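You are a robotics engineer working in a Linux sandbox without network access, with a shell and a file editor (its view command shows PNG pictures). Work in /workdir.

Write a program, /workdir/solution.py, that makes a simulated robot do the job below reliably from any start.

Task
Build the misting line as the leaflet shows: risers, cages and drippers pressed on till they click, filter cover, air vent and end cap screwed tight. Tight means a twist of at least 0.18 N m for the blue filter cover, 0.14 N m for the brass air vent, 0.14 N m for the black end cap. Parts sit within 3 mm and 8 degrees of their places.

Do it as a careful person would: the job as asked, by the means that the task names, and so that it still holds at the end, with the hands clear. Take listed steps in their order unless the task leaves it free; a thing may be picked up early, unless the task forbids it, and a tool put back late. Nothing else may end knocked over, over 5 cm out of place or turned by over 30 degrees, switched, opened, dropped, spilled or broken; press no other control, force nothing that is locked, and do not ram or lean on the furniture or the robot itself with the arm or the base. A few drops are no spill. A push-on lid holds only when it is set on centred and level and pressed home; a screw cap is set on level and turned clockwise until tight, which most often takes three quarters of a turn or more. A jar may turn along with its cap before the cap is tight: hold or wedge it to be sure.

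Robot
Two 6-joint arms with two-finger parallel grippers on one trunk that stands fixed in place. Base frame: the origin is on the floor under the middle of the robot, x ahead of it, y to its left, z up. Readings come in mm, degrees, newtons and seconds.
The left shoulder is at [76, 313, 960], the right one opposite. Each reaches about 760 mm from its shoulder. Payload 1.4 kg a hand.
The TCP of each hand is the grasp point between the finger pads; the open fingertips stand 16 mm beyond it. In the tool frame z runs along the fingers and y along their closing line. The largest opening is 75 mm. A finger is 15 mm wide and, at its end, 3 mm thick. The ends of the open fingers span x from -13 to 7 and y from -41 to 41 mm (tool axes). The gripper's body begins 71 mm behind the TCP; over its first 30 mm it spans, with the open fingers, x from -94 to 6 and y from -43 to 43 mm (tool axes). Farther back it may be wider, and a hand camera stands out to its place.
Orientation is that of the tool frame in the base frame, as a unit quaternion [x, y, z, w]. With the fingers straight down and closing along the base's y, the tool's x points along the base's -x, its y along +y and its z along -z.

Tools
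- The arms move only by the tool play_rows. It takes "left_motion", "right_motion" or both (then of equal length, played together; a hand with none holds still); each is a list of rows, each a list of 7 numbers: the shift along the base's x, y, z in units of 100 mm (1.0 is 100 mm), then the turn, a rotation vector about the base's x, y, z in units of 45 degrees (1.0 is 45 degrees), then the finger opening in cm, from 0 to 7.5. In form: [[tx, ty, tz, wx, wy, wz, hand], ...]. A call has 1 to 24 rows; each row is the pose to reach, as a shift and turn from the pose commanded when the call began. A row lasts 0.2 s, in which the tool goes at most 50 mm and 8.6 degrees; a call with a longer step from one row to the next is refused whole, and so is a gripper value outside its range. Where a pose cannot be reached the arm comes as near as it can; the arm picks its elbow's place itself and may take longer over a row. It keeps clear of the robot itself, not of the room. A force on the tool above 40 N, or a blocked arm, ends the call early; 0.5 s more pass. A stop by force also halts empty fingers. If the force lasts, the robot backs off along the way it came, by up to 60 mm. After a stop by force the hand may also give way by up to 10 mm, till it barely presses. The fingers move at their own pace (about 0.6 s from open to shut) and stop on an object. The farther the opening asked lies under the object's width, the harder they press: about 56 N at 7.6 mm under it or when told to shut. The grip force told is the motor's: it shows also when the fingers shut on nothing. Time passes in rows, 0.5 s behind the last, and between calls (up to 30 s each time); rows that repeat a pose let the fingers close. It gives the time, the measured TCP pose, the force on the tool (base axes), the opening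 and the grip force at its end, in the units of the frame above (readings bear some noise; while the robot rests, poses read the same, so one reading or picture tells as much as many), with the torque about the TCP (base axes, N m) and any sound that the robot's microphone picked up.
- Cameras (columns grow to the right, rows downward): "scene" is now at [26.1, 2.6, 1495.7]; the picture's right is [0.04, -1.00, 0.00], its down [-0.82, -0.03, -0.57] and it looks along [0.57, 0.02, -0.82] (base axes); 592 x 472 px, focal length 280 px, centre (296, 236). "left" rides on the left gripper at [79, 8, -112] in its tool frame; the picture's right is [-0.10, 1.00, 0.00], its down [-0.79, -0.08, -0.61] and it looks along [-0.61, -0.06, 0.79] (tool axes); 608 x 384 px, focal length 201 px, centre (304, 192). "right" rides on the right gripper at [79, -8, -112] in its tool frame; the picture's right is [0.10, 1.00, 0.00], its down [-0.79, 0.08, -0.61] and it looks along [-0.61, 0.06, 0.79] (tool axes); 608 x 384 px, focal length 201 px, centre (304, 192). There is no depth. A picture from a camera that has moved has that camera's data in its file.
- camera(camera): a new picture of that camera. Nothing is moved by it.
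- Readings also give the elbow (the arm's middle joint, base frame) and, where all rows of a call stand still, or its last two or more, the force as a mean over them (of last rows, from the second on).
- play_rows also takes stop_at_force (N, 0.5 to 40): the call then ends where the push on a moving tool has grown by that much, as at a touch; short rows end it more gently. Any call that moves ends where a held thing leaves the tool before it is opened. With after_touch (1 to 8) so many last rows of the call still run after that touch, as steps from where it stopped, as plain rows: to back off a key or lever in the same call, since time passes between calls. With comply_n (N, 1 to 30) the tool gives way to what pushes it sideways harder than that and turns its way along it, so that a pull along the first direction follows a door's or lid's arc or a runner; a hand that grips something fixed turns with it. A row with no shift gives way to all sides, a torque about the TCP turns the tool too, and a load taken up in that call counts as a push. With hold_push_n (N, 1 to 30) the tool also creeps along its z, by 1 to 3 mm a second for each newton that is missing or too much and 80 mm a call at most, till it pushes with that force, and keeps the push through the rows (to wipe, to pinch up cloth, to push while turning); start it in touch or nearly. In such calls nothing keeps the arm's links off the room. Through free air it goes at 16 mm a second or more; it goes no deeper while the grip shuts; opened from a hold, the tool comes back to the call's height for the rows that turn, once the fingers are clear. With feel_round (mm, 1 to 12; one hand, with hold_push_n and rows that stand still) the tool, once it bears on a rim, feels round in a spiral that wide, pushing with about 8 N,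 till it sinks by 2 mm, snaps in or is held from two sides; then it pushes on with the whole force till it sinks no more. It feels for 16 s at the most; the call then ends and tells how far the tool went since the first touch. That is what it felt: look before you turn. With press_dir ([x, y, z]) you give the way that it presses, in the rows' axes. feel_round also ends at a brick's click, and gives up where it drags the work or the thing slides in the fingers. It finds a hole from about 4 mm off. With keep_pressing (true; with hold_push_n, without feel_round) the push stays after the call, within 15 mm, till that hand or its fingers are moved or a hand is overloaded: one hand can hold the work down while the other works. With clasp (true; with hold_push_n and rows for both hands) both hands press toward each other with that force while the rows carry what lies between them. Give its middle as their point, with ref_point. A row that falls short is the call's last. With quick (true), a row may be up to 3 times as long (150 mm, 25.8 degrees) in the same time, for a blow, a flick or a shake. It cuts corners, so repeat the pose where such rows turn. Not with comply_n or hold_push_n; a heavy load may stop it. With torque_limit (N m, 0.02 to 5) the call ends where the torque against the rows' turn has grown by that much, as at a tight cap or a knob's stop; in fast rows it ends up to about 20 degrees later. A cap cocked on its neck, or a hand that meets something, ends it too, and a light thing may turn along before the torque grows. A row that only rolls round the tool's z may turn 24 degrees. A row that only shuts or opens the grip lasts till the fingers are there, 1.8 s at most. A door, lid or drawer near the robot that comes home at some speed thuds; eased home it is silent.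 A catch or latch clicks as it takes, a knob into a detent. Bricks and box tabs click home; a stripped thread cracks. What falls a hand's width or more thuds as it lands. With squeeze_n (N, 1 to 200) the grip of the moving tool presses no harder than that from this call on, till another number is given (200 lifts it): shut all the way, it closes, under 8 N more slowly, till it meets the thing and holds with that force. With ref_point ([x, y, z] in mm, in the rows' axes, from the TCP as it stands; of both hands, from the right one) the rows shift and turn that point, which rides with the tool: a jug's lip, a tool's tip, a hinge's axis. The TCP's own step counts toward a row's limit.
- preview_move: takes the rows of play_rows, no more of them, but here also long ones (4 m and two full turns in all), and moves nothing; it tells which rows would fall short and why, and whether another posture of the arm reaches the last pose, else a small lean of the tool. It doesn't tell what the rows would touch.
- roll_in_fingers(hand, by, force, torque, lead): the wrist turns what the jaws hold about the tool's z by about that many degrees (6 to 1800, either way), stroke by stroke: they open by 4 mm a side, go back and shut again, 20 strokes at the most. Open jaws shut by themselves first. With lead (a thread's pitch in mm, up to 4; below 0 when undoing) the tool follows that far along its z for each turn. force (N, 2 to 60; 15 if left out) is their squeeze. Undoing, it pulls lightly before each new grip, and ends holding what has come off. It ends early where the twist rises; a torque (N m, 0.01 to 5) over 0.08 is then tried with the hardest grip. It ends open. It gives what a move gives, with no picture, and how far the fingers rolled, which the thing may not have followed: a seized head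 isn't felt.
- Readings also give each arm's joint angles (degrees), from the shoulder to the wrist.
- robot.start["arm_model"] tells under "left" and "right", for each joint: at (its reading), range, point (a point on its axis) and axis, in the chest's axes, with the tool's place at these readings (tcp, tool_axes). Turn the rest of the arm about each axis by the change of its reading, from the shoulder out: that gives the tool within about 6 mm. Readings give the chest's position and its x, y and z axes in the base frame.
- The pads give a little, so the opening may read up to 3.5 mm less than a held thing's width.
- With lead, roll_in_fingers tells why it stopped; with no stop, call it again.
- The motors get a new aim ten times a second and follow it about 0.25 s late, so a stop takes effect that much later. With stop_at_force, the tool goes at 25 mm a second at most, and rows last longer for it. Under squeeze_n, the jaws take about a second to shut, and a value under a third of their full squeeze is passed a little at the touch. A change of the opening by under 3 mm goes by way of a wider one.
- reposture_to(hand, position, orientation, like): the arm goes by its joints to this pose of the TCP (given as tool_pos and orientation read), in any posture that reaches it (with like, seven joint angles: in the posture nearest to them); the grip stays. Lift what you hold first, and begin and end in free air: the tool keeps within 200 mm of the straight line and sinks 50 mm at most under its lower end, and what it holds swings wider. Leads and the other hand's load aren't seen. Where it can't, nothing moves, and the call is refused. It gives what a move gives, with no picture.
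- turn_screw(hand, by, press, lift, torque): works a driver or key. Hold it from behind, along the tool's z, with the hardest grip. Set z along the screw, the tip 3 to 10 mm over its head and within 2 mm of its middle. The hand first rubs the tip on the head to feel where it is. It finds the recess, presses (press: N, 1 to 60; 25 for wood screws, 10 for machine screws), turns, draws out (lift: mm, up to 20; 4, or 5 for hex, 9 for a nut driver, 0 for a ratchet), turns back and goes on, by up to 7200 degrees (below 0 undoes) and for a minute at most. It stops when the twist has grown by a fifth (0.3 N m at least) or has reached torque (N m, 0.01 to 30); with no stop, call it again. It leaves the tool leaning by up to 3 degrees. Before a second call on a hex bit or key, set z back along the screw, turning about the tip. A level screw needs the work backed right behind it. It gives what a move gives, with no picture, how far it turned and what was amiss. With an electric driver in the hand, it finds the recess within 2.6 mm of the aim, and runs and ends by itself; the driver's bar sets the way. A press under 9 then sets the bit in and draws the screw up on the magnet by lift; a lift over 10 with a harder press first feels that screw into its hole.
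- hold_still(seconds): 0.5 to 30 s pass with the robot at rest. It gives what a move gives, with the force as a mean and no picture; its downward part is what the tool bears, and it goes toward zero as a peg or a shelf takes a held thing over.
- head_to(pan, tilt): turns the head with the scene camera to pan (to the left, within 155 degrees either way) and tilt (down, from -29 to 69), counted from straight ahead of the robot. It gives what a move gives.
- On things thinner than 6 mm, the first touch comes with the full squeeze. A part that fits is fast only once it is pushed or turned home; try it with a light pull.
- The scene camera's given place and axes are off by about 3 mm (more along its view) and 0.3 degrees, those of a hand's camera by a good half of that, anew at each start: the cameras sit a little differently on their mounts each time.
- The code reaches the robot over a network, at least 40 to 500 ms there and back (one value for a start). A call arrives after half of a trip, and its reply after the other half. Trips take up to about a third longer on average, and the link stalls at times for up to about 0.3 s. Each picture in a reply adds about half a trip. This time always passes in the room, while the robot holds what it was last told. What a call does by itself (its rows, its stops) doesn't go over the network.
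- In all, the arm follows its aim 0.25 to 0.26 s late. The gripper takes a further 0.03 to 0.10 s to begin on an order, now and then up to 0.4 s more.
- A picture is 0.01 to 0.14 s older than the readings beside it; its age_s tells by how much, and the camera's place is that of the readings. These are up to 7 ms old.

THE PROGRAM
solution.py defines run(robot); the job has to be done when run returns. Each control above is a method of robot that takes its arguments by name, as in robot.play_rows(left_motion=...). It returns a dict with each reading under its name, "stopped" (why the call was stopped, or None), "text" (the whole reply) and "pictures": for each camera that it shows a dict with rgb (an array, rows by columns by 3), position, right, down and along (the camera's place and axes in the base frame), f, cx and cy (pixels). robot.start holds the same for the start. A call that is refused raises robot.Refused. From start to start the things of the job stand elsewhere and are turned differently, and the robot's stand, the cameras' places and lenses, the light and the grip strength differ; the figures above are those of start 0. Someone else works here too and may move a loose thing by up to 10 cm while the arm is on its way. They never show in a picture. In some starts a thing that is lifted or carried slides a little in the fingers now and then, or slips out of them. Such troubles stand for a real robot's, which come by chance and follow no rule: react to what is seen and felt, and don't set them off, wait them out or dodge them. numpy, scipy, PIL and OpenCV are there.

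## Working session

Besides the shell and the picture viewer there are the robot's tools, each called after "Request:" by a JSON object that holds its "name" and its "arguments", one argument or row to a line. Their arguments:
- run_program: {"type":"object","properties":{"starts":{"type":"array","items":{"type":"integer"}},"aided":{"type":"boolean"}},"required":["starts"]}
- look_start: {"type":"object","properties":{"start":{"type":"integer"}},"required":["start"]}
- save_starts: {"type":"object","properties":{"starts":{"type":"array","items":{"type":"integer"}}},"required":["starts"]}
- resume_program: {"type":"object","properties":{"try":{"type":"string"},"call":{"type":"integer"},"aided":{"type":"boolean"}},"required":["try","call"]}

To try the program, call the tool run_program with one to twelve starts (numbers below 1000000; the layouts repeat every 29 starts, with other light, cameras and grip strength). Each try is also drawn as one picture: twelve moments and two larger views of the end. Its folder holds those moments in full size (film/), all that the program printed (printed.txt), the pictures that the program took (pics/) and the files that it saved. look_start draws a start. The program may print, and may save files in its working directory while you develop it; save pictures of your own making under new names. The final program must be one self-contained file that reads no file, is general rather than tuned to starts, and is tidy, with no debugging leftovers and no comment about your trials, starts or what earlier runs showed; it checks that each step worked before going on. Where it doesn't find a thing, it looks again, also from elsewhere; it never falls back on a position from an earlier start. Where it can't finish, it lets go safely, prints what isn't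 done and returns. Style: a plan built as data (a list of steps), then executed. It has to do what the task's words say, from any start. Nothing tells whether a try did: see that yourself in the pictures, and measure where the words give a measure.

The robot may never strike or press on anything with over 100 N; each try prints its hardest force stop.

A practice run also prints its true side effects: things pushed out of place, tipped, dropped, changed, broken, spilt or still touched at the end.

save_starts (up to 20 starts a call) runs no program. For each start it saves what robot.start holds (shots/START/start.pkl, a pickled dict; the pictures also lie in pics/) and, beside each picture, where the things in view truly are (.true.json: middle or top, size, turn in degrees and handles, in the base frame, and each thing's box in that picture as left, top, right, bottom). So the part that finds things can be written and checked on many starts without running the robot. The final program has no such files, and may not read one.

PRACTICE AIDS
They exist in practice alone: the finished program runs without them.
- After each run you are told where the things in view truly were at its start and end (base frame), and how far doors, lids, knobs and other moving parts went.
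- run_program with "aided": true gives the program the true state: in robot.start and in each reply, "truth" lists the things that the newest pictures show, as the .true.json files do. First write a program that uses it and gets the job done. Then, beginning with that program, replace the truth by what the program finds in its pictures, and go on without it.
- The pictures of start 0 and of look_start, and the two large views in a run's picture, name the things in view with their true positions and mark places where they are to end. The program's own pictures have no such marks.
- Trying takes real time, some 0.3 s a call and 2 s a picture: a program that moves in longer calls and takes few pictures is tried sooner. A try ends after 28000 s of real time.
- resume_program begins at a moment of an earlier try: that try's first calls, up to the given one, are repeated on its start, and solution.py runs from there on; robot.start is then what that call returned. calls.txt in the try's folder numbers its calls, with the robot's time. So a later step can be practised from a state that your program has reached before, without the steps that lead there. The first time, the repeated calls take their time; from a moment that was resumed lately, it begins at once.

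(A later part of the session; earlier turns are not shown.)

```bash
cd /workdir/dev; cat src/7_handling.py
```

```text
# ---------------------------------------------------------------- picking and placing

# A hold is the pose of a part in the tool's frame; start and end are the hand's headings at the ends of a carry.
Way = namedtuple("Way", "cost part arm hold start end")
SWINGS = np.radians([0, 6, -6, 12, -12, 25, -25, 40, -40, 55, -55, 70, -70, 90, -90])
TILTS = np.radians([35, 40, 30, 45, 25, 50, 55, 20, 58, 61, 63, 65, 67])
ANY_TILTS = np.radians([side * tilt for tilt in (90, 75, 105, 60, 120, 50, 135, 150, 35) for side in (1, -1)])
CANTS = np.radians([0, -30, 30])
AWKWARD = 2.8   # the cost from which a carry in two stages is considered
GAPE = 13       # how much wider than a part the fingers open to take it
PARTING = 8     # and to let it go


def holding(kind, tilt, cant=0.0):
    """The hold on an upright part of fingers that lean like that; canted fingers take it lower."""
    R = tool_axes(0, tilt, cant)
    return inverse(pose(UP * (GRIPS[kind][0] - 5 * abs(cant)) - R @ PINCH, R))


def bringing(hold, foot, heading):
    """The tool's pose that sets a part, held like that, upright with its foot there."""
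    R = tool_axes(heading, 0)
    R = aiming(R @ hold[:3, 2], UP) @ R
    return pose(foot - R @ hold[:3, 3], R)


def fit_to_insert(hold):
    """Whether a hold is square, and from the part's top."""
    return abs(hold[1, 2]) < 0.1 and hold[0, 2] < 0 and hold[2, 2] < -0.3


def headroom(part):
    """How far a part rises above its pinch."""
    return part.corners(part.footing())[:, 2].max() - carry(part.footing(), UP * GRIPS[part.kind][0])[2]


class Handler(Rig):
    """Picks parts up and brings them to places."""

    def ease(self, arm, T, width, ignore, rise, bend=0):
        """How awkward it is to come straight down to a pose: 0 at best, None if it can't be done."""
        q = arm.angles(T)
        top = None if q is None else arm.angles(raised(T, rise), q)
        if top is None or q[2] < bend:
            return None
        points, share = hand_points(round(width), arm.mount[1, 3]), 1.5
        need = np.minimum(0.2 + 0.12 * np.linalg.norm(points - PINCH - points * [0, 1, 0], axis=1), 11)
        for height in (0, 12, 30, 55, 85):
            share = min(share, (self.world.room(carry(raised(T, height), points), ignore) / need).min())
            if share < 0.5:
                return None
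        return 1.5 - share + (max(0.0, 62 - min(q[2], top[2]) / DEG) / 24) ** 2

    @staticmethod
    def headings(arm, hold, place):
        """The headings to try for a part at a place, the cheapest first, each with its cost."""
        ahead = arm.chain.heading(place[:3, 3])
        if place[2, 2] == 1:
            return [(0.25 * abs(swing), ahead + swing + np.arctan(hold[1, 2] / hold[0, 2])) for swing in SWINGS]
        poses = [(place @ bringing(hold, 0, heading), heading) for heading in np.radians(range(0, 360, 7))]
        return sorted((2 * abs(T[2, 1]) + 0.25 * np.arccos(np.cos(heading_of(T) - ahead)), heading)
                      for T, heading in poses if T[2, 2] < -0.35 and abs(T[2, 1]) < 0.45)

    def stance(self, arm, part, hold, place, gape=GAPE, rise=40):
        """The cost and the heading of the best way to hold the part at a place, or None."""
        best = None
        for cost, heading in self.headings(arm, hold, place):
            if best and cost > best[0]:
                break
            awkward = self.ease(arm, place @ bringing(hold, 0, heading), GRIPS[part.kind][1] + gape, [part], rise)
            if awkward is not None and (not best or cost + awkward < best[0]):
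                best = (cost + awkward, heading)
        return best

    def way(self, parts, ending, source=None, cant=0.0, tilts=TILTS):
        """The best Way to carry one of the parts; ending(arm, part, hold) gives the stance at the far end."""
        best = None
        for tilt, arm in itertools.product(tilts, self.arms):
            cost, hold = 0.6 * abs(abs(tilt) - tilts[0]), holding(parts[0].kind, tilt, cant)
            if best and cost > best.cost:
                continue
            starts = [(self.stance(arm, part, hold, part.footing() if source is None else source), part)
                      for part in parts]
            start, part = min([pair for pair in starts if pair[0]], key=lambda pair: pair[0], default=(None, None))
            end = start and ending(arm, part, hold)
            if end and (not best or cost + start[0] + end[0] < best.cost):
                best = Way(cost + start[0] + end[0], part, arm, hold, start[1], end[1])
        return best

    def stock(self, kind):
        return [part for part in self.world.of_kind(kind) if part.known and not part.fitted]

    def views(self):
        """Pictures of the table: with the head's camera, and then from one place after another with the hands'."""
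        for pan, tilt in HEAD_POSES:
            for arm in self.arms:
                self.park(arm)
            self.turn_head(pan, tilt)
            yield self.recognise(self.look())
        for arm, spots in zip(self.arms, LOOKOUTS):
            yield from filter(None, (self.look_at(arm, carry(self.world.line.pose, [*spot, 0]), 230) for spot in spots))

    def search(self, kind):
        """Looks around until there is a part of a kind to take, and until any that has fallen is found."""
        parts, examined = self.world.of_kind(kind), []
        for view in self.views():
            for part in parts:
                spots = [spot for spot in (traces(view, part) if part.fallen else [])
                         if all(np.linalg.norm(spot - other) > 25 for other in examined)]
                for spot in spots[:2]:
                    if part.fallen:
                        examined.append(spot)
                        self.examine(part, spot)
            if self.stock(kind) and not any(part.fallen for part in parts):
                return
        for part in parts:
            part.fallen = not part.known
        raise Trouble(f"a {kind} isn't in sight")

    def examine(self, part, spot):
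        """Looks at a spot from several sides, to see whether a fallen part is there, and how it lies."""
        views, clear = [], 0
        arms = sorted(self.arms, key=lambda arm: np.linalg.norm(arm.chain.points[0] - spot))
        for arm, swing in itertools.product(arms, np.radians([-40, 0, 40, -70, 70, -20, 20])):
            view = self.look_at(arm, spot, 190, swing) if clear < 3 else None
            if view:
                views.append(view)
                to = spot - view.pose[:3, 3]
                clear += cast(view.solids, view.pose[:3, 3], unit([to]))[0][0] > np.linalg.norm(to) - 20
        place = locate(views, part, spot) if len(views) > 1 else None
        note('examine', spot=spot, views=len(views), found=place is not None, fit=np.array(part.dbg[1:]) if len(views) > 1 else None, foot=place if place is None else place[:3, 3], axis=place if place is None else place[:3, 2])  # DEV
        if place is not None:
            part.lay(place)

    def free_places(self, part, lying=False):
        """Poses for a part on the table with room around them, those in easiest reach of both hands first."""
        spots = np.array([(x, y, TABLE) for x in range(370, 560, 15) for y in range(-300, 301, 15)], float)
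        room = np.min([self.world.room(spots + [x, y, 8], [part], floor=False)
                       for x, y in ((0, 0), (-25, 0), (0, 22), (0, -22))], axis=0)
        spots = spots[room > 27]
        for spot in spots[np.argsort(np.linalg.norm(spots[:, :2] - [430, 0], axis=1))][::5]:
            if not lying:
                yield pose(spot)
            for yaw in range(0, 360, 45) if lying else ():
                T = pose(R=rot(UP * yaw * DEG) @ rot([0, 90 * DEG, 0])) @ pose(-UP * height_of(part.kind) / 2)
                T = pose(spot - UP * part.corners(T)[:, 2].min()) @ T
                if self.world.room(part.corners(T), [part], floor=False).min() > 12:
                    yield T

    def route(self, parts, ending):
        """The best Way for one of the parts. Where one carry is too awkward, it ends at a place on the table."""
        best, stop = self.way(parts, ending), None
        least = best.cost if best else np.inf
        for cant, part in itertools.product(CANTS, parts):
            tilts = ANY_TILTS if part.tumbled else TILTS
            if least > AWKWARD and self.way([part], lambda *_: (0, 0), None, cant, tilts):
                for place in itertools.chain(self.free_places(part), self.free_places(part, True) if part.tumbled else ()):
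                    first = self.way([part], lambda arm, _, hold: self.stance(arm, part, hold, place), None, cant, tilts)
                    second = first and self.way([part], ending, place)
                    if second:
                        cost = first.cost + second.cost + 0.5 + abs(cant)
                        if cost < least:
                            best, stop, least = first, place, cost
                        break
        if best is None:
            raise Trouble(f"no way to bring a {parts[0].kind} to its place")
        return best, stop

    def approach(self, way):
        """Brings the open fingers down around a part."""
        part, arm, width = way.part, way.arm, GRIPS[way.part.kind][1]
        above = headroom(part) + 22

        def target(height=0.0):
            return raised(part.footing() @ bringing(way.hold, 0, way.start), height)

        self.clear_for(arm)
        self.travel(arm, target(above + 6), width + GAPE)
        planned = part.pose[:3, 3]
        self.recognise(self.look(arm))
        note('hover', part=part, moved=part.pose[:3, 3] - planned if part.known else None)  # DEV
        if not part.known or part.misses or np.linalg.norm(part.pose[:3, 3] - planned) > 8:
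            raise Trouble(f"the {part.kind} isn't where it was")
        self.settle(arm, target(above), 1.5, 5)
        self.move(arm, target(7), 12)
        self.settle(arm, target(1), 1.0, 1.5)
        self.look(arm)
        note('around', part=part, off=gap(arm.pose, target())[:3])  # DEV
        if part.missed():
            raise Trouble(f"the {part.kind} isn't between the fingers")
        if not self.settle(arm, target(), 0.8, 0.9, 11):
            raise Trouble(f"the hand doesn't come to rest at the {part.kind}")
        note('rest', off=gap(arm.pose, target())[:3], elbow=arm.q[2] / DEG)  # DEV

    def pick(self, way):
        part, arm = way.part, way.arm
        self.approach(way)
        local, opening, canted = inverse(arm.pose) @ part.pose, arm.opening, abs(way.hold[1, 2]) > 0.1
        self.grip(arm, 0, 200)
        note('grip', width=arm.width)  # DEV
        if abs(arm.width + 1.4 - GRIPS[part.kind][1]) > (2.4 if fit_to_insert(way.hold) else 8):
            self.grip(arm, opening)
            part.loosen(part.slack)
            raise Trouble(f"the grip on the {part.kind} is wrong")
        if part.parent and part.parent.kind in PACKED:
            part.parent.loosen(spread(1.5, 0, 0, 1))
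        arm.hold(part, local, canted)
        self.move(arm, raised(arm.pose, 24), 8)
        self.inspect(arm)

    def inspect(self, arm):
        """Makes sure that the hand still holds its part, and measures how."""
        part = arm.load
        before = part.local  # DEV
        if arm.width < GRIPS[part.kind][1] / 2:
            raise Trouble(f"the {part.kind} has slipped out")
        self.look(arm)
        if part.missed():
            note('unseen', part=part)  # DEV
            part.put(arm, arm.gripped, part.slack / 9, 4 * part.slack)
            self.look(arm)
            part.slack = part.slack / 4
        note('held', part=part, width=arm.width, shift=gap(before, part.local) * [1, 1, 1, 57, 57, 57])  # DEV

    def open_on(self, arm, part):
        self.relax(arm)
        self.grip(arm, max(GRIPS[part.kind][1], arm.width) + PARTING)
        arm.load = None

    def rise(self, arm, part):
        """Lifts the open fingers off a part, and looks at it."""
        self.move(arm, raised(arm.pose, headroom(part) + 25), 10)
        self.look(arm)

    def set_down(self, arm, place, heading):
        def target(height):
            return raised(place @ bringing(part.local, 0, heading), height)

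        part = arm.load
        self.travel(arm, target(22))
        self.inspect(arm)
        self.move(arm, target(3), 8)
        self.settle(arm, target(2), 3, 2)
        self.push(arm, arm.nodded(arm.here(), TABLE - part.corners()[:, 2].min()), 1.5)
        self.open_on(arm, part)
        part.lay(pose([*part.pose[:2, 3], place[2, 3]], place[:3, :3]))
        self.rise(arm, part)
```

```bash
cd /workdir/dev; cat src/8_job.py
```

```text
# ---------------------------------------------------------------- fitting

# One part to fit. Its socket is on the manifold, x from the filter, or on the part of an earlier step.
# The part's foot enters the socket at the height mouth and ends at the height seat.
Step = namedtuple("Step", "name kind host x mouth seat fastening twist", defaults=[0.0])
LAY, CLICK, SCREW = "lay", "click", "screw"
THREAD, PITCH = 6, 2        # how far a cap comes down while it is screwed on, in all and in a turn
TWIST_MARGIN = 0.3          # what the joints' friction may add to a torque reading
ATTEMPTS = 7
STROKE = np.radians(np.arange(-60, 61, 5))
SEARCH = np.mgrid[-4:4.1:0.2, -4:4.1:0.2].reshape(2, -1).T


class Fitter(Handler):
    """Carries out the steps."""

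    def __init__(self, robot):
        super().__init__(robot)
        self.parts = {kind: self.world.of_kind(kind)[0] for kind in ("manifold", *PACKED)}

    def socket(self, step, height):
        return carry(self.parts[step.host].pose, [step.x, 0, height])

    def placing(self, step, part):
        """The part's pose from its seat."""
        return pose((-step.x, 0, -step.seat)) @ inverse(self.parts[step.host].pose) @ part.pose

    def overhang(self, step):
        """How far the parts fitted before stand out of the socket."""
        mouth = self.socket(step, step.mouth)
        return max([0] + [part.pose[2, 3] + height_of(part.kind) - mouth[2] for part in self.world.bodies
                          if part.fitted and np.linalg.norm(part.pose[:2, 3] - mouth[:2]) < 10])

    def ending(self, step):
        def stance(arm, part, hold):
            rise = step.mouth - step.seat + self.overhang(step) + 26
            best = self.stance(arm, part, hold, pose(self.socket(step, step.seat)), PARTING, rise)
            if best and step.fastening == SCREW:
                low, high = self.stroke(arm, part, hold, step, best[1])
                return (best[0] + 2 / (high - low), best[1]) if high - low > 24 * DEG else None
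            return best
        return stance

    def fetch(self, step):
        """Gets a part for the step into a hand, by way of the table where no hand reaches both places."""
        for arm in self.arms:
            if arm.load:
                stance = fit_to_insert(arm.load.local) and self.ending(step)(arm, arm.load, arm.load.local)
                if stance:
                    return arm, stance[1]
                self.put_back(arm)
        for _ in range(2):
            if not self.stock(step.kind) or any(part.fallen for part in self.world.of_kind(step.kind)):
                self.search(step.kind)
            way, place = self.route(self.stock(step.kind), self.ending(step))
            note('way', arm=way.arm.side, cost=way.cost, angles=np.degrees([np.arccos(-way.hold[2, 2]), *way[4:]]), place=place if place is None else np.r_[place[:3, 3], place[:3, 2]], sign=-way.hold[0, 2])  # DEV
            self.pick(way)
            if place is None:
                return way.arm, way.end
            self.set_down(way.arm, place, way.end)
        raise Trouble(f"the {step.kind} can't be brought to its place")

    def put_back(self, arm):
        """Puts the held part into its holder, or on a free spot of the table."""
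        part = arm.load
        note('put back', part=part)  # DEV
        if part.home:
            holder, (x, _, seat) = part.home[0], part.home[1][:3, 3]
            step = Step("", part.kind, holder.kind, x, height_of(holder.kind), seat, LAY)
            stance = self.ending(step)(arm, part, part.local)
            if stance:
                self.insert(arm, step, stance[1])
                self.push_home(arm, step)
                self.open_on(arm, part)
                part.put(*part.home, IN_HOLE)
                return self.rise(arm, part)
        for place in itertools.chain(self.free_places(part), self.free_places(part, True)):
            stance = self.stance(arm, part, part.local, place)
            if stance:
                return self.set_down(arm, place, stance[1])
        raise Trouble(f"there is no place to put the {part.kind} down")

    def insert(self, arm, step, heading):
        """Brings the held part over its socket and into the mouth."""
        def target(height):
            return bringing(arm.load.local, self.socket(step, step.mouth) + UP * height, heading)

        clear, self.heard = self.overhang(step), ""
        self.travel(arm, target(clear + 24))
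        self.inspect(arm)
        if clear:
            self.move(arm, target(clear + 9), 10)
            self.settle(arm, target(clear + 5), 1.0, 2.5)
        self.move(arm, target(8), 8)
        self.settle(arm, target(4.5), 1.2, 2.5, 3)
        chance, drift = np.exp(-0.5 * ((SEARCH @ rot(UP * heading)[:2, :2] / [1.2, 0.7]) ** 2).sum(1)), np.zeros(2)
        for count in range(14):
            if count % 2 == 0:
                self.inspect(arm)
            self.dbg = self.socket(step, step.mouth)  # DEV
            aim = SEARCH[cv2.GaussianBlur(chance.reshape(41, 41), (0, 0), 2.5).argmax()] - drift
            landed = self.tap(arm, self.socket(step, step.mouth) + [*aim, 0], heading, min(step.mouth - step.seat, 6))
            if landed is None:
                return
            chance *= 1 - 0.7 * np.exp(-(np.linalg.norm(SEARCH - aim - landed, axis=1) / 0.7) ** 4)
            drift += (np.clip(landed, -2, 2) - drift) / min(count + 2, 4)
        self.move(arm, target(clear + 24), 10)
        if step.name:
            self.put_back(arm)
        raise Trouble(f"the {step.kind} doesn't go in")

    def tap(self, arm, mouth, heading, depth):
        """Touches the part down lightly. If it stays on the rim, lifts it again and tells where it landed."""
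        def place():
            return arm.load.pose[:3, 3] - mouth

        landing = arm.angles(bringing(arm.load.local, mouth, heading), arm.here(), margin=0.1)
        if landing is None:
            raise Trouble("out of reach")
        self.settle(arm, lambda: arm.pose_at(arm.nodded(landing, np.clip(place()[2], 2.5, 5))), 0.45, 1.5, 4)
        aim = place()  # DEV
        self.nod(arm, -place()[2] - 3.5)
        touched = place()
        if touched[2] > -0.55 * depth:
            self.push(arm, arm.nodded(arm.here(), -max(touched[2], 0)), 1.5)
        pressed = place()
        note('in' if pressed[2] < -0.55 * depth else 'rim', aim=aim, nod=touched, at=pressed, want=(mouth - self.dbg)[:2], force=arm.force, elbow=arm.q[2] / DEG)  # DEV
        if pressed[2] < -0.55 * depth:
            return None
        self.relax(arm)
        self.nod(arm, 4.5 - place()[2])
        return (0.7 * touched + 0.3 * pressed)[:2]

    def push_home(self, arm, step):
        """Presses the part straight down, a little harder each time, until it has clicked or is seen to be down."""
        part, rest = arm.load, THREAD * (step.fastening == SCREW)
        seated = bringing(part.local, self.socket(step, step.seat + rest), heading_of(arm.pose))
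        self.follow(arm, arm.straight(arm.here(), raised(seated, 2), 5, 0.1), bearing=0.5)
        for force in (2, 4, 7, 10):
            self.push(arm, arm.angles(seated, arm.here(), margin=-1), force)
            if step.fastening != CLICK:
                self.look(arm)
            place = self.placing(step, part)[:3, 3] - UP * rest
            note('push', n=force, at=place, force=arm.force, heard=self.heard, part=part)  # DEV
            down = np.hypot(*place[:2]) < 2.8 and place[2] < (4.5 if step.fastening == LAY else 2.8)
            if "snap" in self.heard if step.fastening == CLICK else down:
                return
            if force > 2 and (step.fastening != CLICK or place[2] > 6):
                break
        raise Trouble(f"the {step.kind} doesn't go home")

    def stroke(self, arm, cap, hold, step, heading):
        """The headings between which the hand can swing about a cap, with room and with its elbow bent."""
        free = [self.ease(arm, bringing(hold, self.socket(step, step.seat), heading + swing),
                          GRIPS[cap.kind][1] + PARTING, [cap], 12, 42 * DEG) is not None for swing in STROKE]
        middle = len(STROKE) // 2
        left, right = ((side + [False]).index(False) for side in (free[middle + 1:], free[middle - 1::-1]))
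        return heading + STROKE[middle - right], heading + STROKE[middle + left]

    def swing(self, arm, cap, hold, end, speed, **options):
        """Swings the hand about a cap, to a heading; slowly where the elbow has far to go."""
        start, q = heading_of(arm.pose), arm.here()
        for rows in abs(end - start) / speed / DEG * np.array([1, 1.4, 2]):
            headings = start + (end - start) * eased(rows)
            path = arm.along(q, [bringing(hold, cap.pose[:3, 3], heading) for heading in headings])
            if path is None or np.abs(np.diff(path, axis=0))[:, 2].max() < 0.75 * speed * DEG:
                break
        return self.follow(arm, path and path + path[-1:] * 2, **options)

    def screw(self, arm, step, cap):
        """Turns a cap clockwise, stroke by stroke, until it is tight. The fingers begin and end open."""
        hold, turned = holding(cap.kind, np.arccos(-arm.pose[2, 2])), 0
        low, high = self.stroke(arm, cap, hold, step, heading_of(arm.pose))
        note('stroke', range=np.degrees([low, high]), tilt=np.arccos(-arm.pose[2, 2]) / DEG)  # DEV
        if high - low < 19 * DEG:
            raise Trouble(f"there is no room to turn the {cap.kind}")
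        for count in range(int(1700 * DEG / (high - low + 0.1) * 1.3)):
            self.swing(arm, cap, hold, high, 7)
            if count < 2 or count % 4 == 0:
                self.look(arm)
            self.settle(arm, bringing(hold, cap.pose[:3, 3], high), 1.5, 2.5, 3)
            self.grip(arm, 0)
            if abs(arm.width + 1.4 - GRIPS[cap.kind][1]) > 3:
                self.open_on(arm, cap)
                raise Trouble(f"the grip on the {cap.kind} is wrong")
            start, tight = heading_of(arm.pose), False
            while not tight and heading_of(arm.pose) > low + 12 * DEG:
                if not self.swing(arm, cap, hold, low + 3 * DEG, 5, lead=0, bearing=1.5,
                                  torque_limit=0.3 if turned > 800 * DEG else 0.45)["stopped"]:
                    break
                tight = self.tighten(arm, step, cap, low)
            turn = start - heading_of(arm.pose)
            turned += turn
            note('turn', turned=turned / DEG, part=cap, at=self.placing(step, cap)[:3, 3], off=carry(arm.pose, PINCH) - carry(cap.pose, UP * GRIPS[cap.kind][0]), torque=arm.torque, force=arm.force, w=arm.width)  # DEV
            cap.local = raised(cap.local, -min(PITCH * turn / (2 * np.pi), max(self.placing(step, cap)[2, 3], 0)))
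            cap.loosen(spread(0, 0.3, 0))
            self.open_on(arm, cap)
            if tight:
                return
        raise Trouble(f"the {cap.kind} doesn't get tight")

    def tighten(self, arm, step, cap, low):
        """Turns on by small steps. Tells whether the twist has risen well above what is asked."""
        for count in range(10):
            if heading_of(arm.pose) < low or count > 3 and arm.torque[2] < 0.15:
                break
            nudge = gap(arm.pose, swung(arm.pose, cap.pose[:3, 3], -2.5 * DEG))
            self.send(arm, [nudge / 2] + [nudge] * 4)
            note('tighten', heading=heading_of(arm.pose) / DEG, torque=arm.torque, heard=self.heard)  # DEV
            if arm.torque[2] > step.twist + TWIST_MARGIN:
                return True
        return False

    def begun(self, step):
        """The Way to a cap that an earlier attempt has left on its thread, or None."""
        caps = [cap for cap in self.stock(step.kind) if step.fastening == SCREW and not cap.held
                and np.linalg.norm(self.placing(step, cap)[:3, 3] - UP * THREAD / 2) < THREAD]
        return self.way(caps, self.ending(step)) if caps else None

    def fit(self, step):
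        host, seat, way = self.parts[step.host], pose((step.x, 0, step.seat)), self.begun(step)
        if way:
            arm, part = way.arm, way.part
            self.approach(way)
        else:
            arm, heading = self.fetch(step)
            part = arm.load
            self.insert(arm, step, heading)
            self.push_home(arm, step)
            self.open_on(arm, part)
            part.put(host, raised(seat, THREAD), spread(0.3, 0.7, 1), spread(0.5, 1.5, 2))
        if step.fastening == SCREW:
            self.screw(arm, step, part)
        part.put(host, seat, spread(0.4, 1, 1.5), spread(2, 5, 5))
        if step.fastening == CLICK:
            self.accept(step, part)
        self.rise(arm, part)
        note('left', part=part, at=self.placing(step, part)[:3, 3], lean=np.degrees(self.placing(step, part)[:2, 2]))  # DEV
        if not part.fitted:
            self.confirm(arm, step, part)

    def accept(self, step, part):
        part.fitted, self.parts[step.name] = True, part
        seat = part.local if step.fastening == LAY else pose((step.x, 0, step.seat))
        part.put(part.parent, seat, spread(0.3, 0.3, 0.7))

    def confirm(self, arm, step, part):
        """Makes sure by sight that a part which has been let go sits in its place."""
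        for again in (True, False):
            place = self.placing(step, part)
            if (part.score or 0) > 0.33 and np.linalg.norm(place[:3, 3]) < 3 and place[2, 2] > np.cos(8 * DEG):
                return self.accept(step, part)
            if again:
                self.rise(arm, part)
        if part.missed():
            part.lose(fallen=True)
        raise Trouble(f"the {step.kind} doesn't sit in its place")

    def recover(self):
        """After a trouble: notes what has been lost and lifts the hands clear."""
        for arm in self.arms:
            if arm.load and arm.width < GRIPS[arm.load.kind][1] / 2:
                note('LOST', part=arm.load, at=arm.load.pose[:3, 3], heard=self.heard)  # DEV
                arm.load.lose(fallen=True)
                arm.load = None
            if self.world.room(carry(arm.pose, arm.points()), [arm.load]).min() < 20:
                self.relax(arm)
                if not arm.load and arm.opening == 0:
                    self.grip(arm, max(arm.width + PARTING, 20))
                floor = carry(arm.pose, arm.points())[:, 2].min() + 40
                self.follow(arm, self.lifted(arm, arm.here(), arm.points(), floor))
                self.recognise(self.look(arm))

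    def carry_out(self, step):
        """Tries a step until it has worked, or too often. Tells whether it is done."""
        for attempt in range(ATTEMPTS):
            try:
                if attempt:
                    self.recover()
                if not self.surveyed:
                    self.survey()
                if step.name not in self.parts:
                    self.fit(step)
                return True
            except Trouble as trouble:
                print(f"{step.name}: {trouble}")
                note('trouble', step=step.name, what=str(trouble), heard=self.heard)  # DEV
        return False

    def leave(self):
        """Puts down what the hands still hold, and takes them clear of everything."""
        for arm in self.arms:
            for last in (False, False, True):
                try:
                    if arm.load and last:
                        self.open_on(arm, arm.load)
                    self.recover()
                    if arm.load:
                        self.put_back(arm)
                    self.park(arm)
                    break
                except Trouble as trouble:
                    print(f"{arm.side} hand: {trouble}")


COLOURS = {"green": GREEN_PORT, "yellow": YELLOW_PORT, "blue": BLUE_PORT}
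PLAN = [
    Step("seal", "seal", "manifold", FILTER, 72, 55.5, LAY),
    Step("screen", "screen", "manifold", FILTER, 72, 55, LAY),
    Step("cover", "cover", "manifold", FILTER, 72, 60, SCREW, 0.18),
    Step("end cap", "end cap", "manifold", END, 64, 52, SCREW, 0.14),
    Step("vent", "vent", "manifold", VENT, 63, 51.5, SCREW, 0.14),
    *[Step(f"dripper {n + 1}", "dripper", "manifold", x, 62, 48.5, CLICK) for n, x in enumerate(RED_PORTS)],
    *[Step(f"{colour} riser", f"{colour} riser", "manifold", x, 62, 48.5, CLICK) for colour, x in COLOURS.items()],
    *[Step(f"{colour} nozzle", "nozzle", f"{colour} riser", 0, 87.8, 78.3, LAY) for colour in COLOURS],
    *[Step(f"{colour} spinner", "spinner", f"{colour} nozzle", 0, 28.1, 20, LAY) for colour in COLOURS],
    *[Step(f"{colour} cage", "cage", f"{colour} riser", 0, 87.8, 78.3, CLICK) for colour in COLOURS],
]


def run(robot):
    fitter = Fitter(robot)
    left = list(itertools.dropwhile(fitter.carry_out, PLAN))
    fitter.leave()
    print("Not done: " + ", ".join(step.name for step in left) if left else "The misting line is built.")
```

```bash
cd /workdir/dev; for f in build.sh final.sh par.sh rep.py drive.py tloc.py tdrop.py dry.py ../tmp/tdsheet.py ../tmp/exp_drop.py ../tmp/solution_drive.py ../tmp/drops.py; do echo "=== $f"; cat $f; done
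```

```text
=== build.sh
#!/bin/bash
cd /workdir/dev; cat $(LC_ALL=C ls src/[0-9]*.py) > main.py
=== final.sh
#!/bin/bash
# builds the self-contained solution.py
cd /workdir/dev; ./build.sh; grep -v '# DEV$' main.py | cat -s > /dev/null
python3 - <<'P'
import re,ast,collections
s=''.join(l for l in open('/workdir/dev/main.py') if not l.rstrip().endswith('# DEV'))
s=re.sub(r'\n{4,}','\n\n\n',s).rstrip()+'\n'
open('/workdir/solution.py','w').write(s)
t=ast.parse(s); words=collections.Counter(re.findall(r'[A-Za-z_]\w*',s))
names={n.name for n in ast.walk(t) if isinstance(n,(ast.FunctionDef,ast.ClassDef))}|{n.id for n in ast.walk(t) if isinstance(n,ast.Name)}|{n.attr for n in ast.walk(t) if isinstance(n,ast.Attribute) and isinstance(n.ctx,ast.Store)}|{a.arg for n in ast.walk(t) if isinstance(n,ast.arguments) for a in n.args}
import builtins
print('once:',[n for n in names if words[n]==1 and not hasattr(builtins,n)])
print('lines',s.count('\n'),'long:',[(i+1,len(l)) for i,l in enumerate(s.split('\n')) if len(l)>120])
P
=== par.sh
#!/bin/bash
# par.sh script a..b : runs the script on even and odd arguments in parallel
s=$1; shift; a=(); b=(); i=0
for x in "$@"; do if (( i++ % 2 )); then b+=($x); else a+=($x); fi; done
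OMP_NUM_THREADS=1 python3 $s "${a[@]}" > /workdir/tmp/o1 2>&1 &
OMP_NUM_THREADS=1 python3 $s "${b[@]}" > /workdir/tmp/o2 2>&1; wait; cat /workdir/tmp/o1 /workdir/tmp/o2
=== rep.py
"""usage in python: from rep import rep, between"""
import glob
def _f(old):
    hits=[f for f in sorted(glob.glob('/workdir/dev/src/*.py')) if old in open(f).read()]
    assert len(hits)==1 and open(hits[0]).read().count(old)==1,(hits,old[:70]); return hits[0]
def rep(old,new):
    f=_f(old); s=open(f).read(); open(f,'w').write(s.replace(old,new))
def between(a,b,new):
    f=_f(a); s=open(f).read(); i=s.index(a); j=s.index(b,i+len(a)) if b else len(s); open(f,'w').write(s[:i]+new+s[j:])
=== drive.py
"""dev driver: logs to log.txt, snapshots before each look and step"""
from harness import *
from main import *
LOG=None; G=None
def fmt(v):
    if isinstance(v,Body): return f'{v.kind}:{v.score or 0:.2f}'
    if isinstance(v,np.ndarray): return '['+' '.join(f'{x:.2f}'.rstrip('0').rstrip('.') if abs(x)<.995 else f'{x:.1f}' for x in v.ravel())+']'
    if isinstance(v,(float,np.floating)): return f'{v:.2f}'
    return str(v)
def note(tag,**k):
    print(f'  [{G.robot.n}] {tag}',' '.join(f'{a}={fmt(b)}' for a,b in k.items() if b is not None and not(isinstance(b,str) and not b)),file=LOG,flush=True)
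_look=Rig.look
def look(self,arm=None):
    if isinstance(self.robot,Logged): snapshot(self,None)
    return _look(self,arm)
Rig.look=look
def fix(g):
    g.__class__=Fitter
    if not hasattr(g,'parts'): g.parts={'manifold':g.world.line}
    g.heard=''; g.surveyed=True
    for a in g.arms:
        if not hasattr(a,'gripped'): a.gripped=a.load and a.load.local
        if not hasattr(a,'lead'): a.lead=np.zeros(6)
        a.fingers.pieces,a.rest=hand_shape(a.width)
    for b in g.world.bodies:
        b.pieces=SHAPES[b.kind]
        if not hasattr(b,'home'): b.home=None
        for k,v in (('fallen',False),('tumbled',False),('lost_at',np.array([550,0,740.]))):
            if not hasattr(b,k): setattr(b,k,v)
    for k in PACKED: g.parts[k]=g.world.of_kind(k)[0]
    for b in g.world.members:
        if isinstance(b,Body) and b.slack is not None and np.ndim(b.slack)==1: b.slack=np.diag(b.slack**2)
    return g
def begin(robot,state=None):
    global LOG,G
    LOG=open('log.txt','w'); main.note=note
    G=fix(restore(robot,*state)) if state else Fitter(Logged(robot))
    return G
def drive(robot,state=None,steps=None):
    g=begin(robot,state); t0=time.time(); c0=time.process_time()
    try:
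        if not state: g.survey(); note('survey',missing=[b.kind for b in g.world.bodies if not b.known])
        for step in PLAN:
            if step.name in g.parts or steps and not any(s in step.name for s in steps) or step.host not in g.parts: continue
            snapshot(g,None); print(f'## {step.name} state {g.robot.n} t={g.robot.last["t"]} real={time.time()-t0:.0f} cpu={time.process_time()-c0:.0f}',file=LOG,flush=True)
            if not g.carry_out(step):
                print('NOT DONE',step.name)
                g.leave()
        snapshot(g,None)
        g.leave()
    except Exception: traceback.print_exc(file=sys.stdout); traceback.print_exc(file=LOG)
    print(f'## end state {g.robot.n} t={g.robot.last["t"]} real={time.time()-t0:.0f} cpu={time.process_time()-c0:.0f}',file=LOG,flush=True)
    g.robot.save()
=== tloc.py
"""tloc.py starts : multi-view location of the dropped parts from the final lookouts"""
import sys; sys.path.insert(0,'/workdir/dev'); sys.path.insert(0,'/workdir/tmp')
from tdrop import *
def shot(w,v,b,T,size=100):
    h=height_of(b.kind)/2; c,a=v.project(carry(T,UP*h)); r=max((h+14),30)*v.f/a; sc=size/2/r
    M=np.array([[sc,0,size/2-sc*c[0]],[0,sc,size/2-sc*c[1]]]); im=cv2.warpAffine(np.clip(v.rgb,0,255).astype(np.uint8),M,(size,size),flags=cv2.INTER_CUBIC)
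    if T is not None:
        g=np.mgrid[:size,:size].T.reshape(-1,2); m=(cast([(b.pieces,T)],v.pose[:3,3],v.rays((g-M[:,2])/sc))[1]==0).reshape(size,size).astype(np.uint8)
        im[(cv2.dilate(m,np.ones((3,3)))-m)>0]=(0,255,255)
        p=v.project(carry(T,[[0,0,2*h]]))[0][0]*sc+M[:,2]; cv2.circle(im,tuple(int(x) for x in p),2,(255,0,255),-1)
    return np.ascontiguousarray(im[::-1,::-1])
if __name__=='__main__':
 kinds=os.environ.get('KINDS','').split(',')
 for s in sys.argv[1:]:
    run=f'034_start{s}'; R=Replay(run); L=looks(run); st,T=truths(run)
    hs=[i for i in L if R.items[i-1][1]['camera']=='scene'][-3:]; V=[]
    for n in [i for i in L if i>=hs[0]]:
        g,arm,v=seen(run,n,R); sol=g.world.solids(); V.append((g,v,arm))
    ims=[]
    for _,_,n,kind,at,t in cases(s):
        if kinds!=[''] and kind not in kinds: continue
        found=[]
        for g,v,arm in V:
            b=Body(g.world,kind); t0=time.time(); found+= [(a,p,arm is None) for a,p in traces(g.world,v,b)]
        ref=np.array(t['centre']) if t else np.r_[at[:2],750]
        near=[f for f in found if np.linalg.norm((f[1]-ref)[:2])<(35 if t else 60)]
        far=sorted([f for f in found if np.linalg.norm((f[1]-ref)[:2])>(45 if t else 70)],key=lambda f:-f[0])
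        txt=f"{s} {kind:11s} {'t%d z%d'%(t['tilt'],t['centre'][2]-740) if t else '?':9s} hits {len(near)}({sum(f[2] for f in near)}) {max([f[0] for f in near],default=0):.2f} false {len(far)} "+' '.join(f'{f[0]:.2f}@{f[1][0]:.0f},{f[1][1]:.0f}' for f in far[:2])
        if near:
            spot=max(near,key=lambda f:f[0])[1]
            vs=sorted([(g,v) for g,v,arm in V if arm and v.shows(spot+np.array([[25,25,0],[-25,-25,0],[25,-25,0],[-25,25,0]]))],key=lambda p:np.linalg.norm(p[1].pose[:3,3]-spot))[:3]
            if len(vs)>1:
                class W:
                    def __init__(s): s.i=0
                    def solids(s): s.i+=1; return vs[s.i-1][0].world.solids()
                t0=time.time(); P,q,ar=locate(W(),[v for g,v in vs],b,spot); m=carry(P,UP*height_of(kind)/2)
                txt+=f" | {time.time()-t0:.1f}s q{q:.2f} a{ar:.2f} t{np.degrees(np.arccos(P[2,2])):.0f} z{m[2]-740:.0f}"+(f" e{np.linalg.norm(m-t['centre']):.0f}" if t else '')
                im=np.hstack([shot(g.world,v,b,P) for g,v in vs[:2]]); cv2.putText(im,f'{s} {kind}',(2,10),0,.4,(255,255,0)); ims.append(im)
        print(txt,flush=True)
    pickle.dump(ims,open(f'/workdir/tmp/td{s}.pkl','wb'))
=== tdrop.py
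"""tdrop.py run.. : finds the dropped part in the picture taken after each drop; caches the tried candidates"""
import sys; sys.path.insert(0,'/workdir/dev'); sys.path.insert(0,'/workdir/tmp')
from ov import *
from drops import truths
from tfind import NAMES
def cases(s):
    run=f'034_start{s}'; R=Replay(run); st,T=truths(run); L=looks(run)
    for l in open(f'/workdir/runs/{run}/log.txt'):
        m=re.match(r'\s*\[(\d+)\] DROP kind=(.*?) at=\[(.*?)\] k=(\S+)',l)
        if not m: continue
        n,kind,at=int(m[1]),m[2],np.array(m[3].split(),float); name=NAMES.get(kind,kind)
        before=[t for i,c,ts in T if i<n-12 for t in ts if t['name']==name]
        after=[t for i,c,ts in T if i>n for t in ts if t['name']==name]
        new=[t for t in after if all(np.linalg.norm(np.subtract(t['centre'],b['centre']))>7 or abs(t['tilt']-b['tilt'])>20 for b in before)]
        yield run,R,next(i for i in L if i>n),kind,at,(new[0] if new else None)
def add(g,kind):
    b=Body(g.world,kind); b.astray=True; g.world.bodies.append(b); return b
def crop(g,v,c,h=45,size=150):
    c=np.clip(c,h,v.corner-h); sc=size/2/h; box=[c[0]-h,c[1]-h,c[0]+h,c[1]+h]
    return cv2.resize(draw(g.world,v,sc*2,box),(size,size),interpolation=cv2.INTER_AREA)
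if __name__=='__main__':
  for s in sys.argv[1:]:
    ims=[]; out=[]
    for run,R,n,kind,at,t in cases(s):
        g,arm,v=seen(run,n,R); b=add(g,kind); t0=time.time(); ok=g.world.find(v,b); dt=time.time()-t0
        tr=sorted(g.world.tried,key=lambda x:-x[0]-x[1]); h=height_of(kind)/2
        txt=f'{s} {kind:12s} {dt:4.1f}s '+(f"true t{t['tilt']} z{t['centre'][2]-740:.0f} {'' if v.shows(np.array([t['centre']])) else 'OUT'}" if t else 'true ?').ljust(20)
        shown=[]
        for sc,co,T in tr:
            if all(np.linalg.norm(carry(T,UP*h)-carry(S,UP*h))>8 or T[:3,2]@S[:3,2]<.9 for S in shown) and len(shown)<3:
                shown.append(T); txt+=f' | {sc:.2f}+{co:.2f} t{np.degrees(np.arccos(np.clip(T[2,2],-1,1))):.0f} z{carry(T,UP*h)[2]-740:.0f}'+(f" e{np.linalg.norm(carry(T,UP*h)-t['centre']):.0f}" if t else '')
        print(txt,'' if ok else 'NONE',flush=True)
        c=v.project(np.array([b.middle() if ok else t['centre'] if t else np.r_[at[:2],750]]))[0][0]
        ims.append(crop(g,v,c,50 if kind in('cover','screen','green riser') else 32))
    while len(ims)<10: ims.append(0*ims[0])
    np.save(f'/workdir/tmp/td{s}.npy',np.hstack(ims))
=== dry.py
"""kinematic dry run of the plan on offline worlds"""
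import sys; sys.path.insert(0,'/workdir/dev')
from harness import *
from main import *
ELB=[]
class Dry(Fitter):
    def setq(s,arm,q): arm.q=q; arm.reading=arm.chain.forward(q)[0]; arm.refresh()
    def follow(s,arm,path,opening=None,lead=0,bearing=0,**o):
        if path is None: raise Trouble('out of reach')
        if opening is not None: arm.width=arm.opening=opening
        for q in path:
            pts=carry(arm.pose_at(q),hand_points(round(arm.width),arm.mount[1,3])); r=s.world.room(pts,[arm.load,s.cur]).min()
            s.least=min(s.least,r); s.wide=(min(s.wide[0],pts[pts[:,2]<TABLE+150,1].min(initial=0)),max(s.wide[1],pts[pts[:,2]<TABLE+150,1].max(initial=0)))
        s.setq(arm,path[-1]); return {'stopped':None}
    def look(s,arm=None):
        for b in s.world.bodies: b.score=.8
    def recognise(s,v): return v
    def relax(s,arm): pass
    def settle(s,arm,t,*a,**k): s.move(arm,t() if callable(t) else t); return True
    def grip(s,arm,o,sq=None): arm.opening=o; arm.width=o or GRIPS[s.cur.kind][1]-1.4
    def push(s,arm,q,f): s.setq(arm,q); s.heard='snap'
    def pick(s,way):
        s.cur=way.part; s.txt+=f' {way.arm.side[0]}{np.arccos(-way.hold[2,2])/DEG:.0f}{"c"*int(abs(way.hold[1,2])>.1)}'; 
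        for h,at in((way.start,way.part.pose[:3,3]),(way.end,s.socket(s.step,0))):
            d=(h-way.arm.chain.heading(at))/DEG; s.txt+=f'{d:+.0f}' if abs(d)>1 else '.'
        if way.cost>1: s.txt+=f'${way.cost:.1f}'
        Fitter.pick(s,way); ELB.append(way.arm.q[2]/DEG)
    def open_on(s,arm,p): ELB.append(arm.q[2]/DEG); Fitter.open_on(s,arm,p)
    def screw(s,arm,step,cap):
        lo,hi=s.stroke(arm,cap,holding(cap.kind,np.arccos(-arm.pose[2,2])),step,heading_of(arm.pose)); s.txt+=f'<{(hi-lo)/DEG:.0f}>'
def load(k):
    g=pickle.load(open(f'/workdir/tmp/worlds/{k}.pkl','rb')); g.__class__=Dry; w=g.world; g.parts={'manifold':w.line}; g.heard=''
    for b in w.bodies: b.pieces=SHAPES[b.kind]; b.home=None; b.fallen=b.tumbled=False
    rng=np.random.default_rng(k)
    for kind,c,sd in (('cover',(660,340),(50,30)),('vent',(420,170),(25,30)),('end cap',(410,-90),(20,30)),('spinner',(410,40),(25,40)),('cage',(500,-250),(80,30))):
        for b in w.of_kind(kind):
            if b.known and kind=='end cap' and b.pose[0,3]>600: b.local=None
            while not b.known:
                p=np.r_[rng.normal(c,sd),TABLE]
                if w.room(p[None]+[0,0,5],floor=False)[0]>29.9 and w.room(p[None]+[[20,0,5],[-20,0,5],[0,20,5],[0,-20,5]],floor=False).min()>20: b.put(None,pose(p),STANDING)
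    if not w.bodies[1].known: w.bodies[1].put(None,w.line.pose@pose((170,210,0)),STANDING)
    return g
if __name__=='__main__':
  for k in map(int,sys.argv[1:]):
    g=load(k); out=[]; t0=time.time(); g.wide=(0,0); g.cur=None; g.least=30; slow=0
    for a in g.arms: g.park(a)
    for step in PLAN:
        g.step=step; g.txt=''; g.least=30; t1=time.time()
        try: g.fit(step)
        except Trouble as e:
            g.txt+=f' !!{e}!!'
            for a in g.arms:
                if a.load: a.load=None
                g.setq(a,a.angles(pose((320,420 if a.side=='left' else -420,1010),tool_axes(0,25*DEG))))
            p=next(b for b in g.world.of_kind(step.kind) if not b.fitted); p.put(g.parts[step.host],pose((step.x,0,step.seat)),STANDING); p.fitted=True; g.parts[step.name]=p
        slow=max(slow,time.time()-t1)
        if any(c in g.txt for c in '!$<') or g.txt.count(' ')>1 or g.least<-1.5: out.append(step.name+g.txt+(f' room {g.least:.1f}' if g.least<-1.5 else ''))
    print(k,f'{time.time()-t0:.0f}s/{slow:.0f}',np.round(g.wide),'elb',np.sort(ELB[-38:])[[0,3,10,19]].round(),' | '.join(out),flush=True)
=== ../tmp/tdsheet.py
import numpy as np,pickle,sys; from PIL import Image
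ims=[i for s in sys.argv[1:] for i in pickle.load(open(f'/workdir/tmp/td{s}.pkl','rb'))]
while len(ims)%7: ims.append(0*ims[0])
Image.fromarray(np.vstack([np.hstack(ims[i:i+7]) for i in range(0,len(ims),7)])).save('/workdir/tmp/a.png')
=== ../tmp/exp_drop.py
import sys; sys.path.insert(0,'/workdir/dev')
from drive import *
import drive as D
from tfind import NAMES
def run(robot):
    g=begin(robot); g.survey(); w=g.world
    rng=np.random.default_rng(int(abs(robot.start['right_tool_pos'][0]*1000+robot.start['left_tool_pos'][1]*77)))
    seen=set()
    order=['green cage','green spinner','green nozzle','dripper 1','green riser','end cap','vent','screen','cover','seal']
    for name in order:
        step=next(s for s in PLAN if s.name==name)
        if step.host!='manifold': step=step._replace(host='manifold',x=float(rng.choice([130,190,250])),mouth=136+20*(step.kind=='spinner'),seat=127+20*(step.kind=='spinner'))
        try:
            parts=g.stock(step.kind)
            if not parts: continue
            way,spot=g.route(parts,g.ending(step))
            g.pick(way); arm,part=way.arm,way.part
            tgt=bringing(part.local,(g.socket(step,step.mouth) if spot is None else spot)+UP*24,way.end)
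            path=[]; f=g.follow
            q=arm.here(); goal=arm.angles(tgt,margin=.3); pts=arm.points()
            tops=[carry(b.pose,p.corners)[:,2].max() for b in w.bodies for p in b.pieces if b.known and b.kind!='leaflet' and b is not part]
            up,down=(g.lifted(arm,at,pts,max(tops)+20) for at in (q,goal))
            path=up+arm.sweep(up[-1],down[-1]); k=int(rng.integers(1,len(path)-1))
            g.follow(arm,path[:k+1]); at=part.pose[:3,3]
            g.grip(arm,GRIPS[part.kind][1]+20); heard=g.heard; g.heard=''
            arm.load=None; part.lose(); w.bodies.remove(part)
            g.call('hold_still',seconds=3)
            g.follow(arm,g.lifted(arm,arm.here(),arm.points(),TABLE+160))
            note('DROP',kind=part.kind,at=at,k=f'{k}/{len(up)}/{len(path)}',heard=heard+g.heard)
            g.look_at(arm,np.r_[at[:2],TABLE],260)
        except Trouble as t:
            note('trouble',step=name,what=str(t))
            try: g.recover()
            except Trouble: pass
    for a in g.arms: g.park(a)
    for p,t in HEAD_POSES: g.turn_head(p,t); g.look()
    for arm,spots in zip(g.arms,LOOKOUTS):
        for spot in spots:
            t=g.viewpoint(arm,carry(w.line.pose,[*spot,0]),230)
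            if t is not None: g.clear_for(arm); g.travel(arm,t); g.look(arm)
    g.leave()
=== ../tmp/solution_drive.py
import sys; sys.path.insert(0,'/workdir/dev')
from drive import drive
def run(robot): drive(robot)
=== ../tmp/drops.py
import sys; sys.path.insert(0,'/workdir/dev')
from harness import *
import re,collections
from tfind import NAMES
def truths(run):
    st,items,n0=loadlog(run); out=[]
    for i,(nm,k,rep) in enumerate(items):
        if nm=='camera' and rep.get('truth') is not None:
            t=rep['truth']; out.append((i+1,k['camera'],t['things'] if isinstance(t,dict) else t))
    return st,out
if __name__=='__main__':
  rows=collections.defaultdict(list)
  for s in (0,1,2,3,5,6,7,8):
    run=f'034_start{s}'; st,T=truths(run)
    for l in open(f'/workdir/runs/{run}/log.txt'):
        if 'trouble' in l: print(s,l.strip()[:150])
        m=re.match(r'\s*\[(\d+)\] DROP kind=(.*?) at=\[(.*?)\] k=(\S+)',l)
        if not m: continue
        n,kind,at=int(m[1]),m[2],np.array(m[3].split(),float); name=NAMES.get(kind,kind)
        before=[t for i,c,ts in T if i<n-12 for t in ts if t['name']==name]
        after=[t for i,c,ts in T if i>n for t in ts if t['name']==name]
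        new=[t for t in after if all(np.linalg.norm(np.subtract(t['centre'],b['centre']))>7 or abs(t['tilt']-b['tilt'])>20 for b in before)]
        t=new[-1] if new else None
        rows[kind].append(f"{s}:h{at[2]-740:.0f}"+(f" d{np.linalg.norm(at[:2]-t['centre'][:2]):.0f} z{t['centre'][2]-740:.0f} t{t['tilt']}" if t else ' -'))
  for k,v in rows.items(): print(k,' | '.join(v))
```

```bash
cd /workdir/dev; cat ov.py harness.py; python3 ../tmp/drops.py
```

```text
"""ov.py RUN half n n n : overlays of looks (call numbers), centred on the fingertips"""
import sys; sys.path.insert(0,'/workdir/dev')
from drive import *
from tfind import draw
from PIL import Image
def seen(run,n,R=None):
    g=fix(pickle.load(open(f'/workdir/runs/{run}/state/{n-1}.pkl','rb'))); g.robot=R or Replay(run); g.robot.n=n-1
    cam=g.robot.items[n-1-g.robot.n0][1]['camera']; arm={'left':g.arms[0],'right':g.arms[1]}.get(cam)
    return g,arm,g.look(arm)
def looks(run):
    R=Replay(run); return [R.n0+i+1 for i,it in enumerate(R.items) if it[0]=='camera']
if __name__=='__main__':
    batch,half=sys.argv[1],int(sys.argv[2]); ims=[]; run=None; size=260
    for a in sys.argv[3:]:
        st,_,n=a.rpartition(':'); n=int(n)
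        if st: run=f'{batch}_start{st}'; R=Replay(run)
        g,arm,v=seen(run,n,R)
        c=v.project(carry(arm.pose,PINCH)[None])[0][0] if arm else np.array([296,236.]); h=half
        c=np.clip(c,h,v.corner-h) if h<190 else np.array([304,192]); sc=size/2/h
        crop=[c[0]-h,max(c[1]-h,0),c[0]+h,c[1]+h]
        raw=cv2.resize(np.clip(v.rgb,0,255).astype(np.uint8),None,fx=sc,fy=sc,interpolation=cv2.INTER_CUBIC)[int(crop[1]*sc):int(crop[3]*sc),int(crop[0]*sc):int(crop[2]*sc)]
        if arm: raw=raw[::-1,::-1]
        pair=[cv2.resize(np.ascontiguousarray(i),(size,size)) for i in(raw,draw(g.world,v,sc,crop))]
        cv2.putText(pair[0],a,(3,14),0,.5,(255,255,0)); ims.append(np.hstack(pair))
        print(a,' '.join(f'{b.kind}{"*"*b.held}:{b.score:.2f}' for b in g.world.bodies if b.score is not None and (not arm or np.linalg.norm(b.pose[:3,3]-arm.pose[:3,3])<h+45)))
    while len(ims)%3: ims.append(0*ims[0])
    Image.fromarray(np.vstack([np.hstack(ims[i:i+3]) for i in range(0,len(ims),3)])).save('/workdir/tmp/a.png')
"""dev only: logs calls, saves states"""
import sys,pickle,time,os,traceback,re
sys.path.insert(0,'/workdir/dev')
import numpy as np
np.set_printoptions(suppress=True,linewidth=200,precision=2,legacy='1.25')
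import main
class Logged:
    def __init__(s,robot,n=0): s.r=robot; s.start=robot.start; s.Refused=robot.Refused; s.n=n; s.n0=n; s.last=robot.start; s.f=open('log.pkl','wb'); s.add((s.start,None,n))
    def add(s,x): pickle.dump(x,s.f); s.f.flush()
    def __getattr__(s,name):
        def f(**kw):
            s.n+=1
            try: rep=getattr(s.r,name)(**kw)
            except s.Refused as e: print('REFUSED',name,e); s.add((name,kw,None)); raise
            s.add((name,kw,rep))
            if 't' in rep: s.last=rep
            return rep
        return f
    def save(s): pass
def loadlog(run):
    f=open(f'/workdir/runs/{run}/log.pkl','rb'); st,items,n0=pickle.load(f)
    if items is None:
        items=[]
        try:
            while 1: items.append(pickle.load(f))
        except (EOFError,pickle.UnpicklingError): pass
    return st,items,n0
def snapshot(obj,tag=''):
    r=obj.robot; obj.robot=None; os.makedirs('state',exist_ok=True)
    try: pickle.dump(obj,open(f'state/{r.n}.pkl','wb'))
    finally: obj.robot=r
    if tag is not None: print(f'## state {r.n} {tag} t={r.last["t"]}')
def restore(robot,run,n):
    obj=pickle.load(open(f'/workdir/runs/{run}/state/{n}.pkl','rb')); obj.robot=Logged(robot,n); return obj
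KEYS=('t:','left_','right_','chest','head pan','left joints','right joints','taken')
def extra(rep): return " | ".join(l for l in rep["text"].split("\n") if l and not l.startswith(KEYS+("stops so far","stopped in")))
class Replay:
    """feeds logged replies back"""
    class Refused(Exception): pass
    class End(Exception): pass
    def __init__(s,run,n=None):
        s.start,s.items,s.n0=loadlog(run); s.n=s.n0 if n is None else n; s.last=s.start
    def __getattr__(s,name):
        def f(**kw):
            if s.n-s.n0>=len(s.items): raise s.End()
            nm,k,rep=s.items[s.n-s.n0]; s.n+=1
            if nm!=name or k.get('camera')!=kw.get('camera'): raise s.End(f'diverged at {s.n}: {nm} vs {name}')
            if 't' in rep: s.last=rep
            return rep
        return f
0 [121] trouble step=end cap what=the end cap has slipped out
0 [122] trouble step=vent what=the right arm was stopped: stopped in row 1 (right hand): the held thing left the tool; the commanded pose is now the mea
3 [196] trouble step=cover what=the hand doesn't come to rest at the cover
7 [96] trouble step=dripper 1 what=the hand doesn't come to rest at the dripper
cage 0:h100 d21 z15 t90 | 1:h98 d28 z15 t90 | 2:h77 - | 3:h55 d29 z15 t90 | 5:h52 d19 z15 t90 | 6:h115 d72 z21 t180 | 7:h114 d207 z15 t90 | 8:h137 d52 z15 t90
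spinner 0:h149 d12 z5 t180 | 1:h114 - | 2:h131 d11 z5 t0 | 3:h118 d7 z5 t0 | 5:h34 d142 z5 t0 | 6:h155 d3 z25 t0 | 7:h165 d51 z25 t180 | 8:h131 d164 z5 t0
nozzle 0:h115 d88 z9 t80 | 1:h43 d8 z28 t41 | 2:h68 - | 3:h161 d98 z8 t90 | 5:h156 d64 z8 t90 | 6:h116 d1 z34 t0 | 7:h95 - | 8:h121 d28 z8 t90
dripper 0:h43 - | 1:h42 - | 2:h113 d68 z12 t62 | 3:h118 d31 z12 t90 | 5:h109 - | 6:h44 - | 8:h118 d2 z38 t0
green riser 0:h112 - | 1:h108 d29 z25 t109 | 2:h114 d64 z12 t85 | 3:h116 d8 z44 t0 | 5:h118 d2 z44 t0 | 6:h41 - | 7:h117 d4 z64 t0 | 8:h117 d73 z29 t80
screen 0:h90 - | 1:h119 d1 z35 t0 | 2:h112 d173 z12 t90 | 3:h93 d60 z12 t90 | 5:h115 d118 z12 t90 | 6:h55 d24 z12 t90 | 7:h110 - | 8:h120 d53 z12 t90
cover 0:h118 d103 z27 t93 | 1:h116 - | 2:h95 d103 z27 t93 | 5:h49 d85 z27 t93 | 6:h115 d143 z27 t93 | 7:h118 - | 8:h118 d200 z27 t93
seal 0:h111 d57 z2 t180 | 1:h117 d7 z9 t15 | 2:h118 d14 z19 t11 | 3:h98 - | 5:h78 - | 6:h122 d115 z2 t180 | 7:h130 d20 z17 t146 | 8:h52 -
end cap 1:h118 - | 2:h114 - | 3:h93 - | 5:h65 d3 z9 t0 | 6:h119 - | 7:h110 - | 8:h107 d4 z9 t0
vent 1:h111 - | 2:h126 d47 z13 t93 | 3:h118 - | 5:h115 d160 z13 t93 | 6:h118 d84 z13 t93 | 7:h106 - | 8:h53 d123 z-727 t93
```

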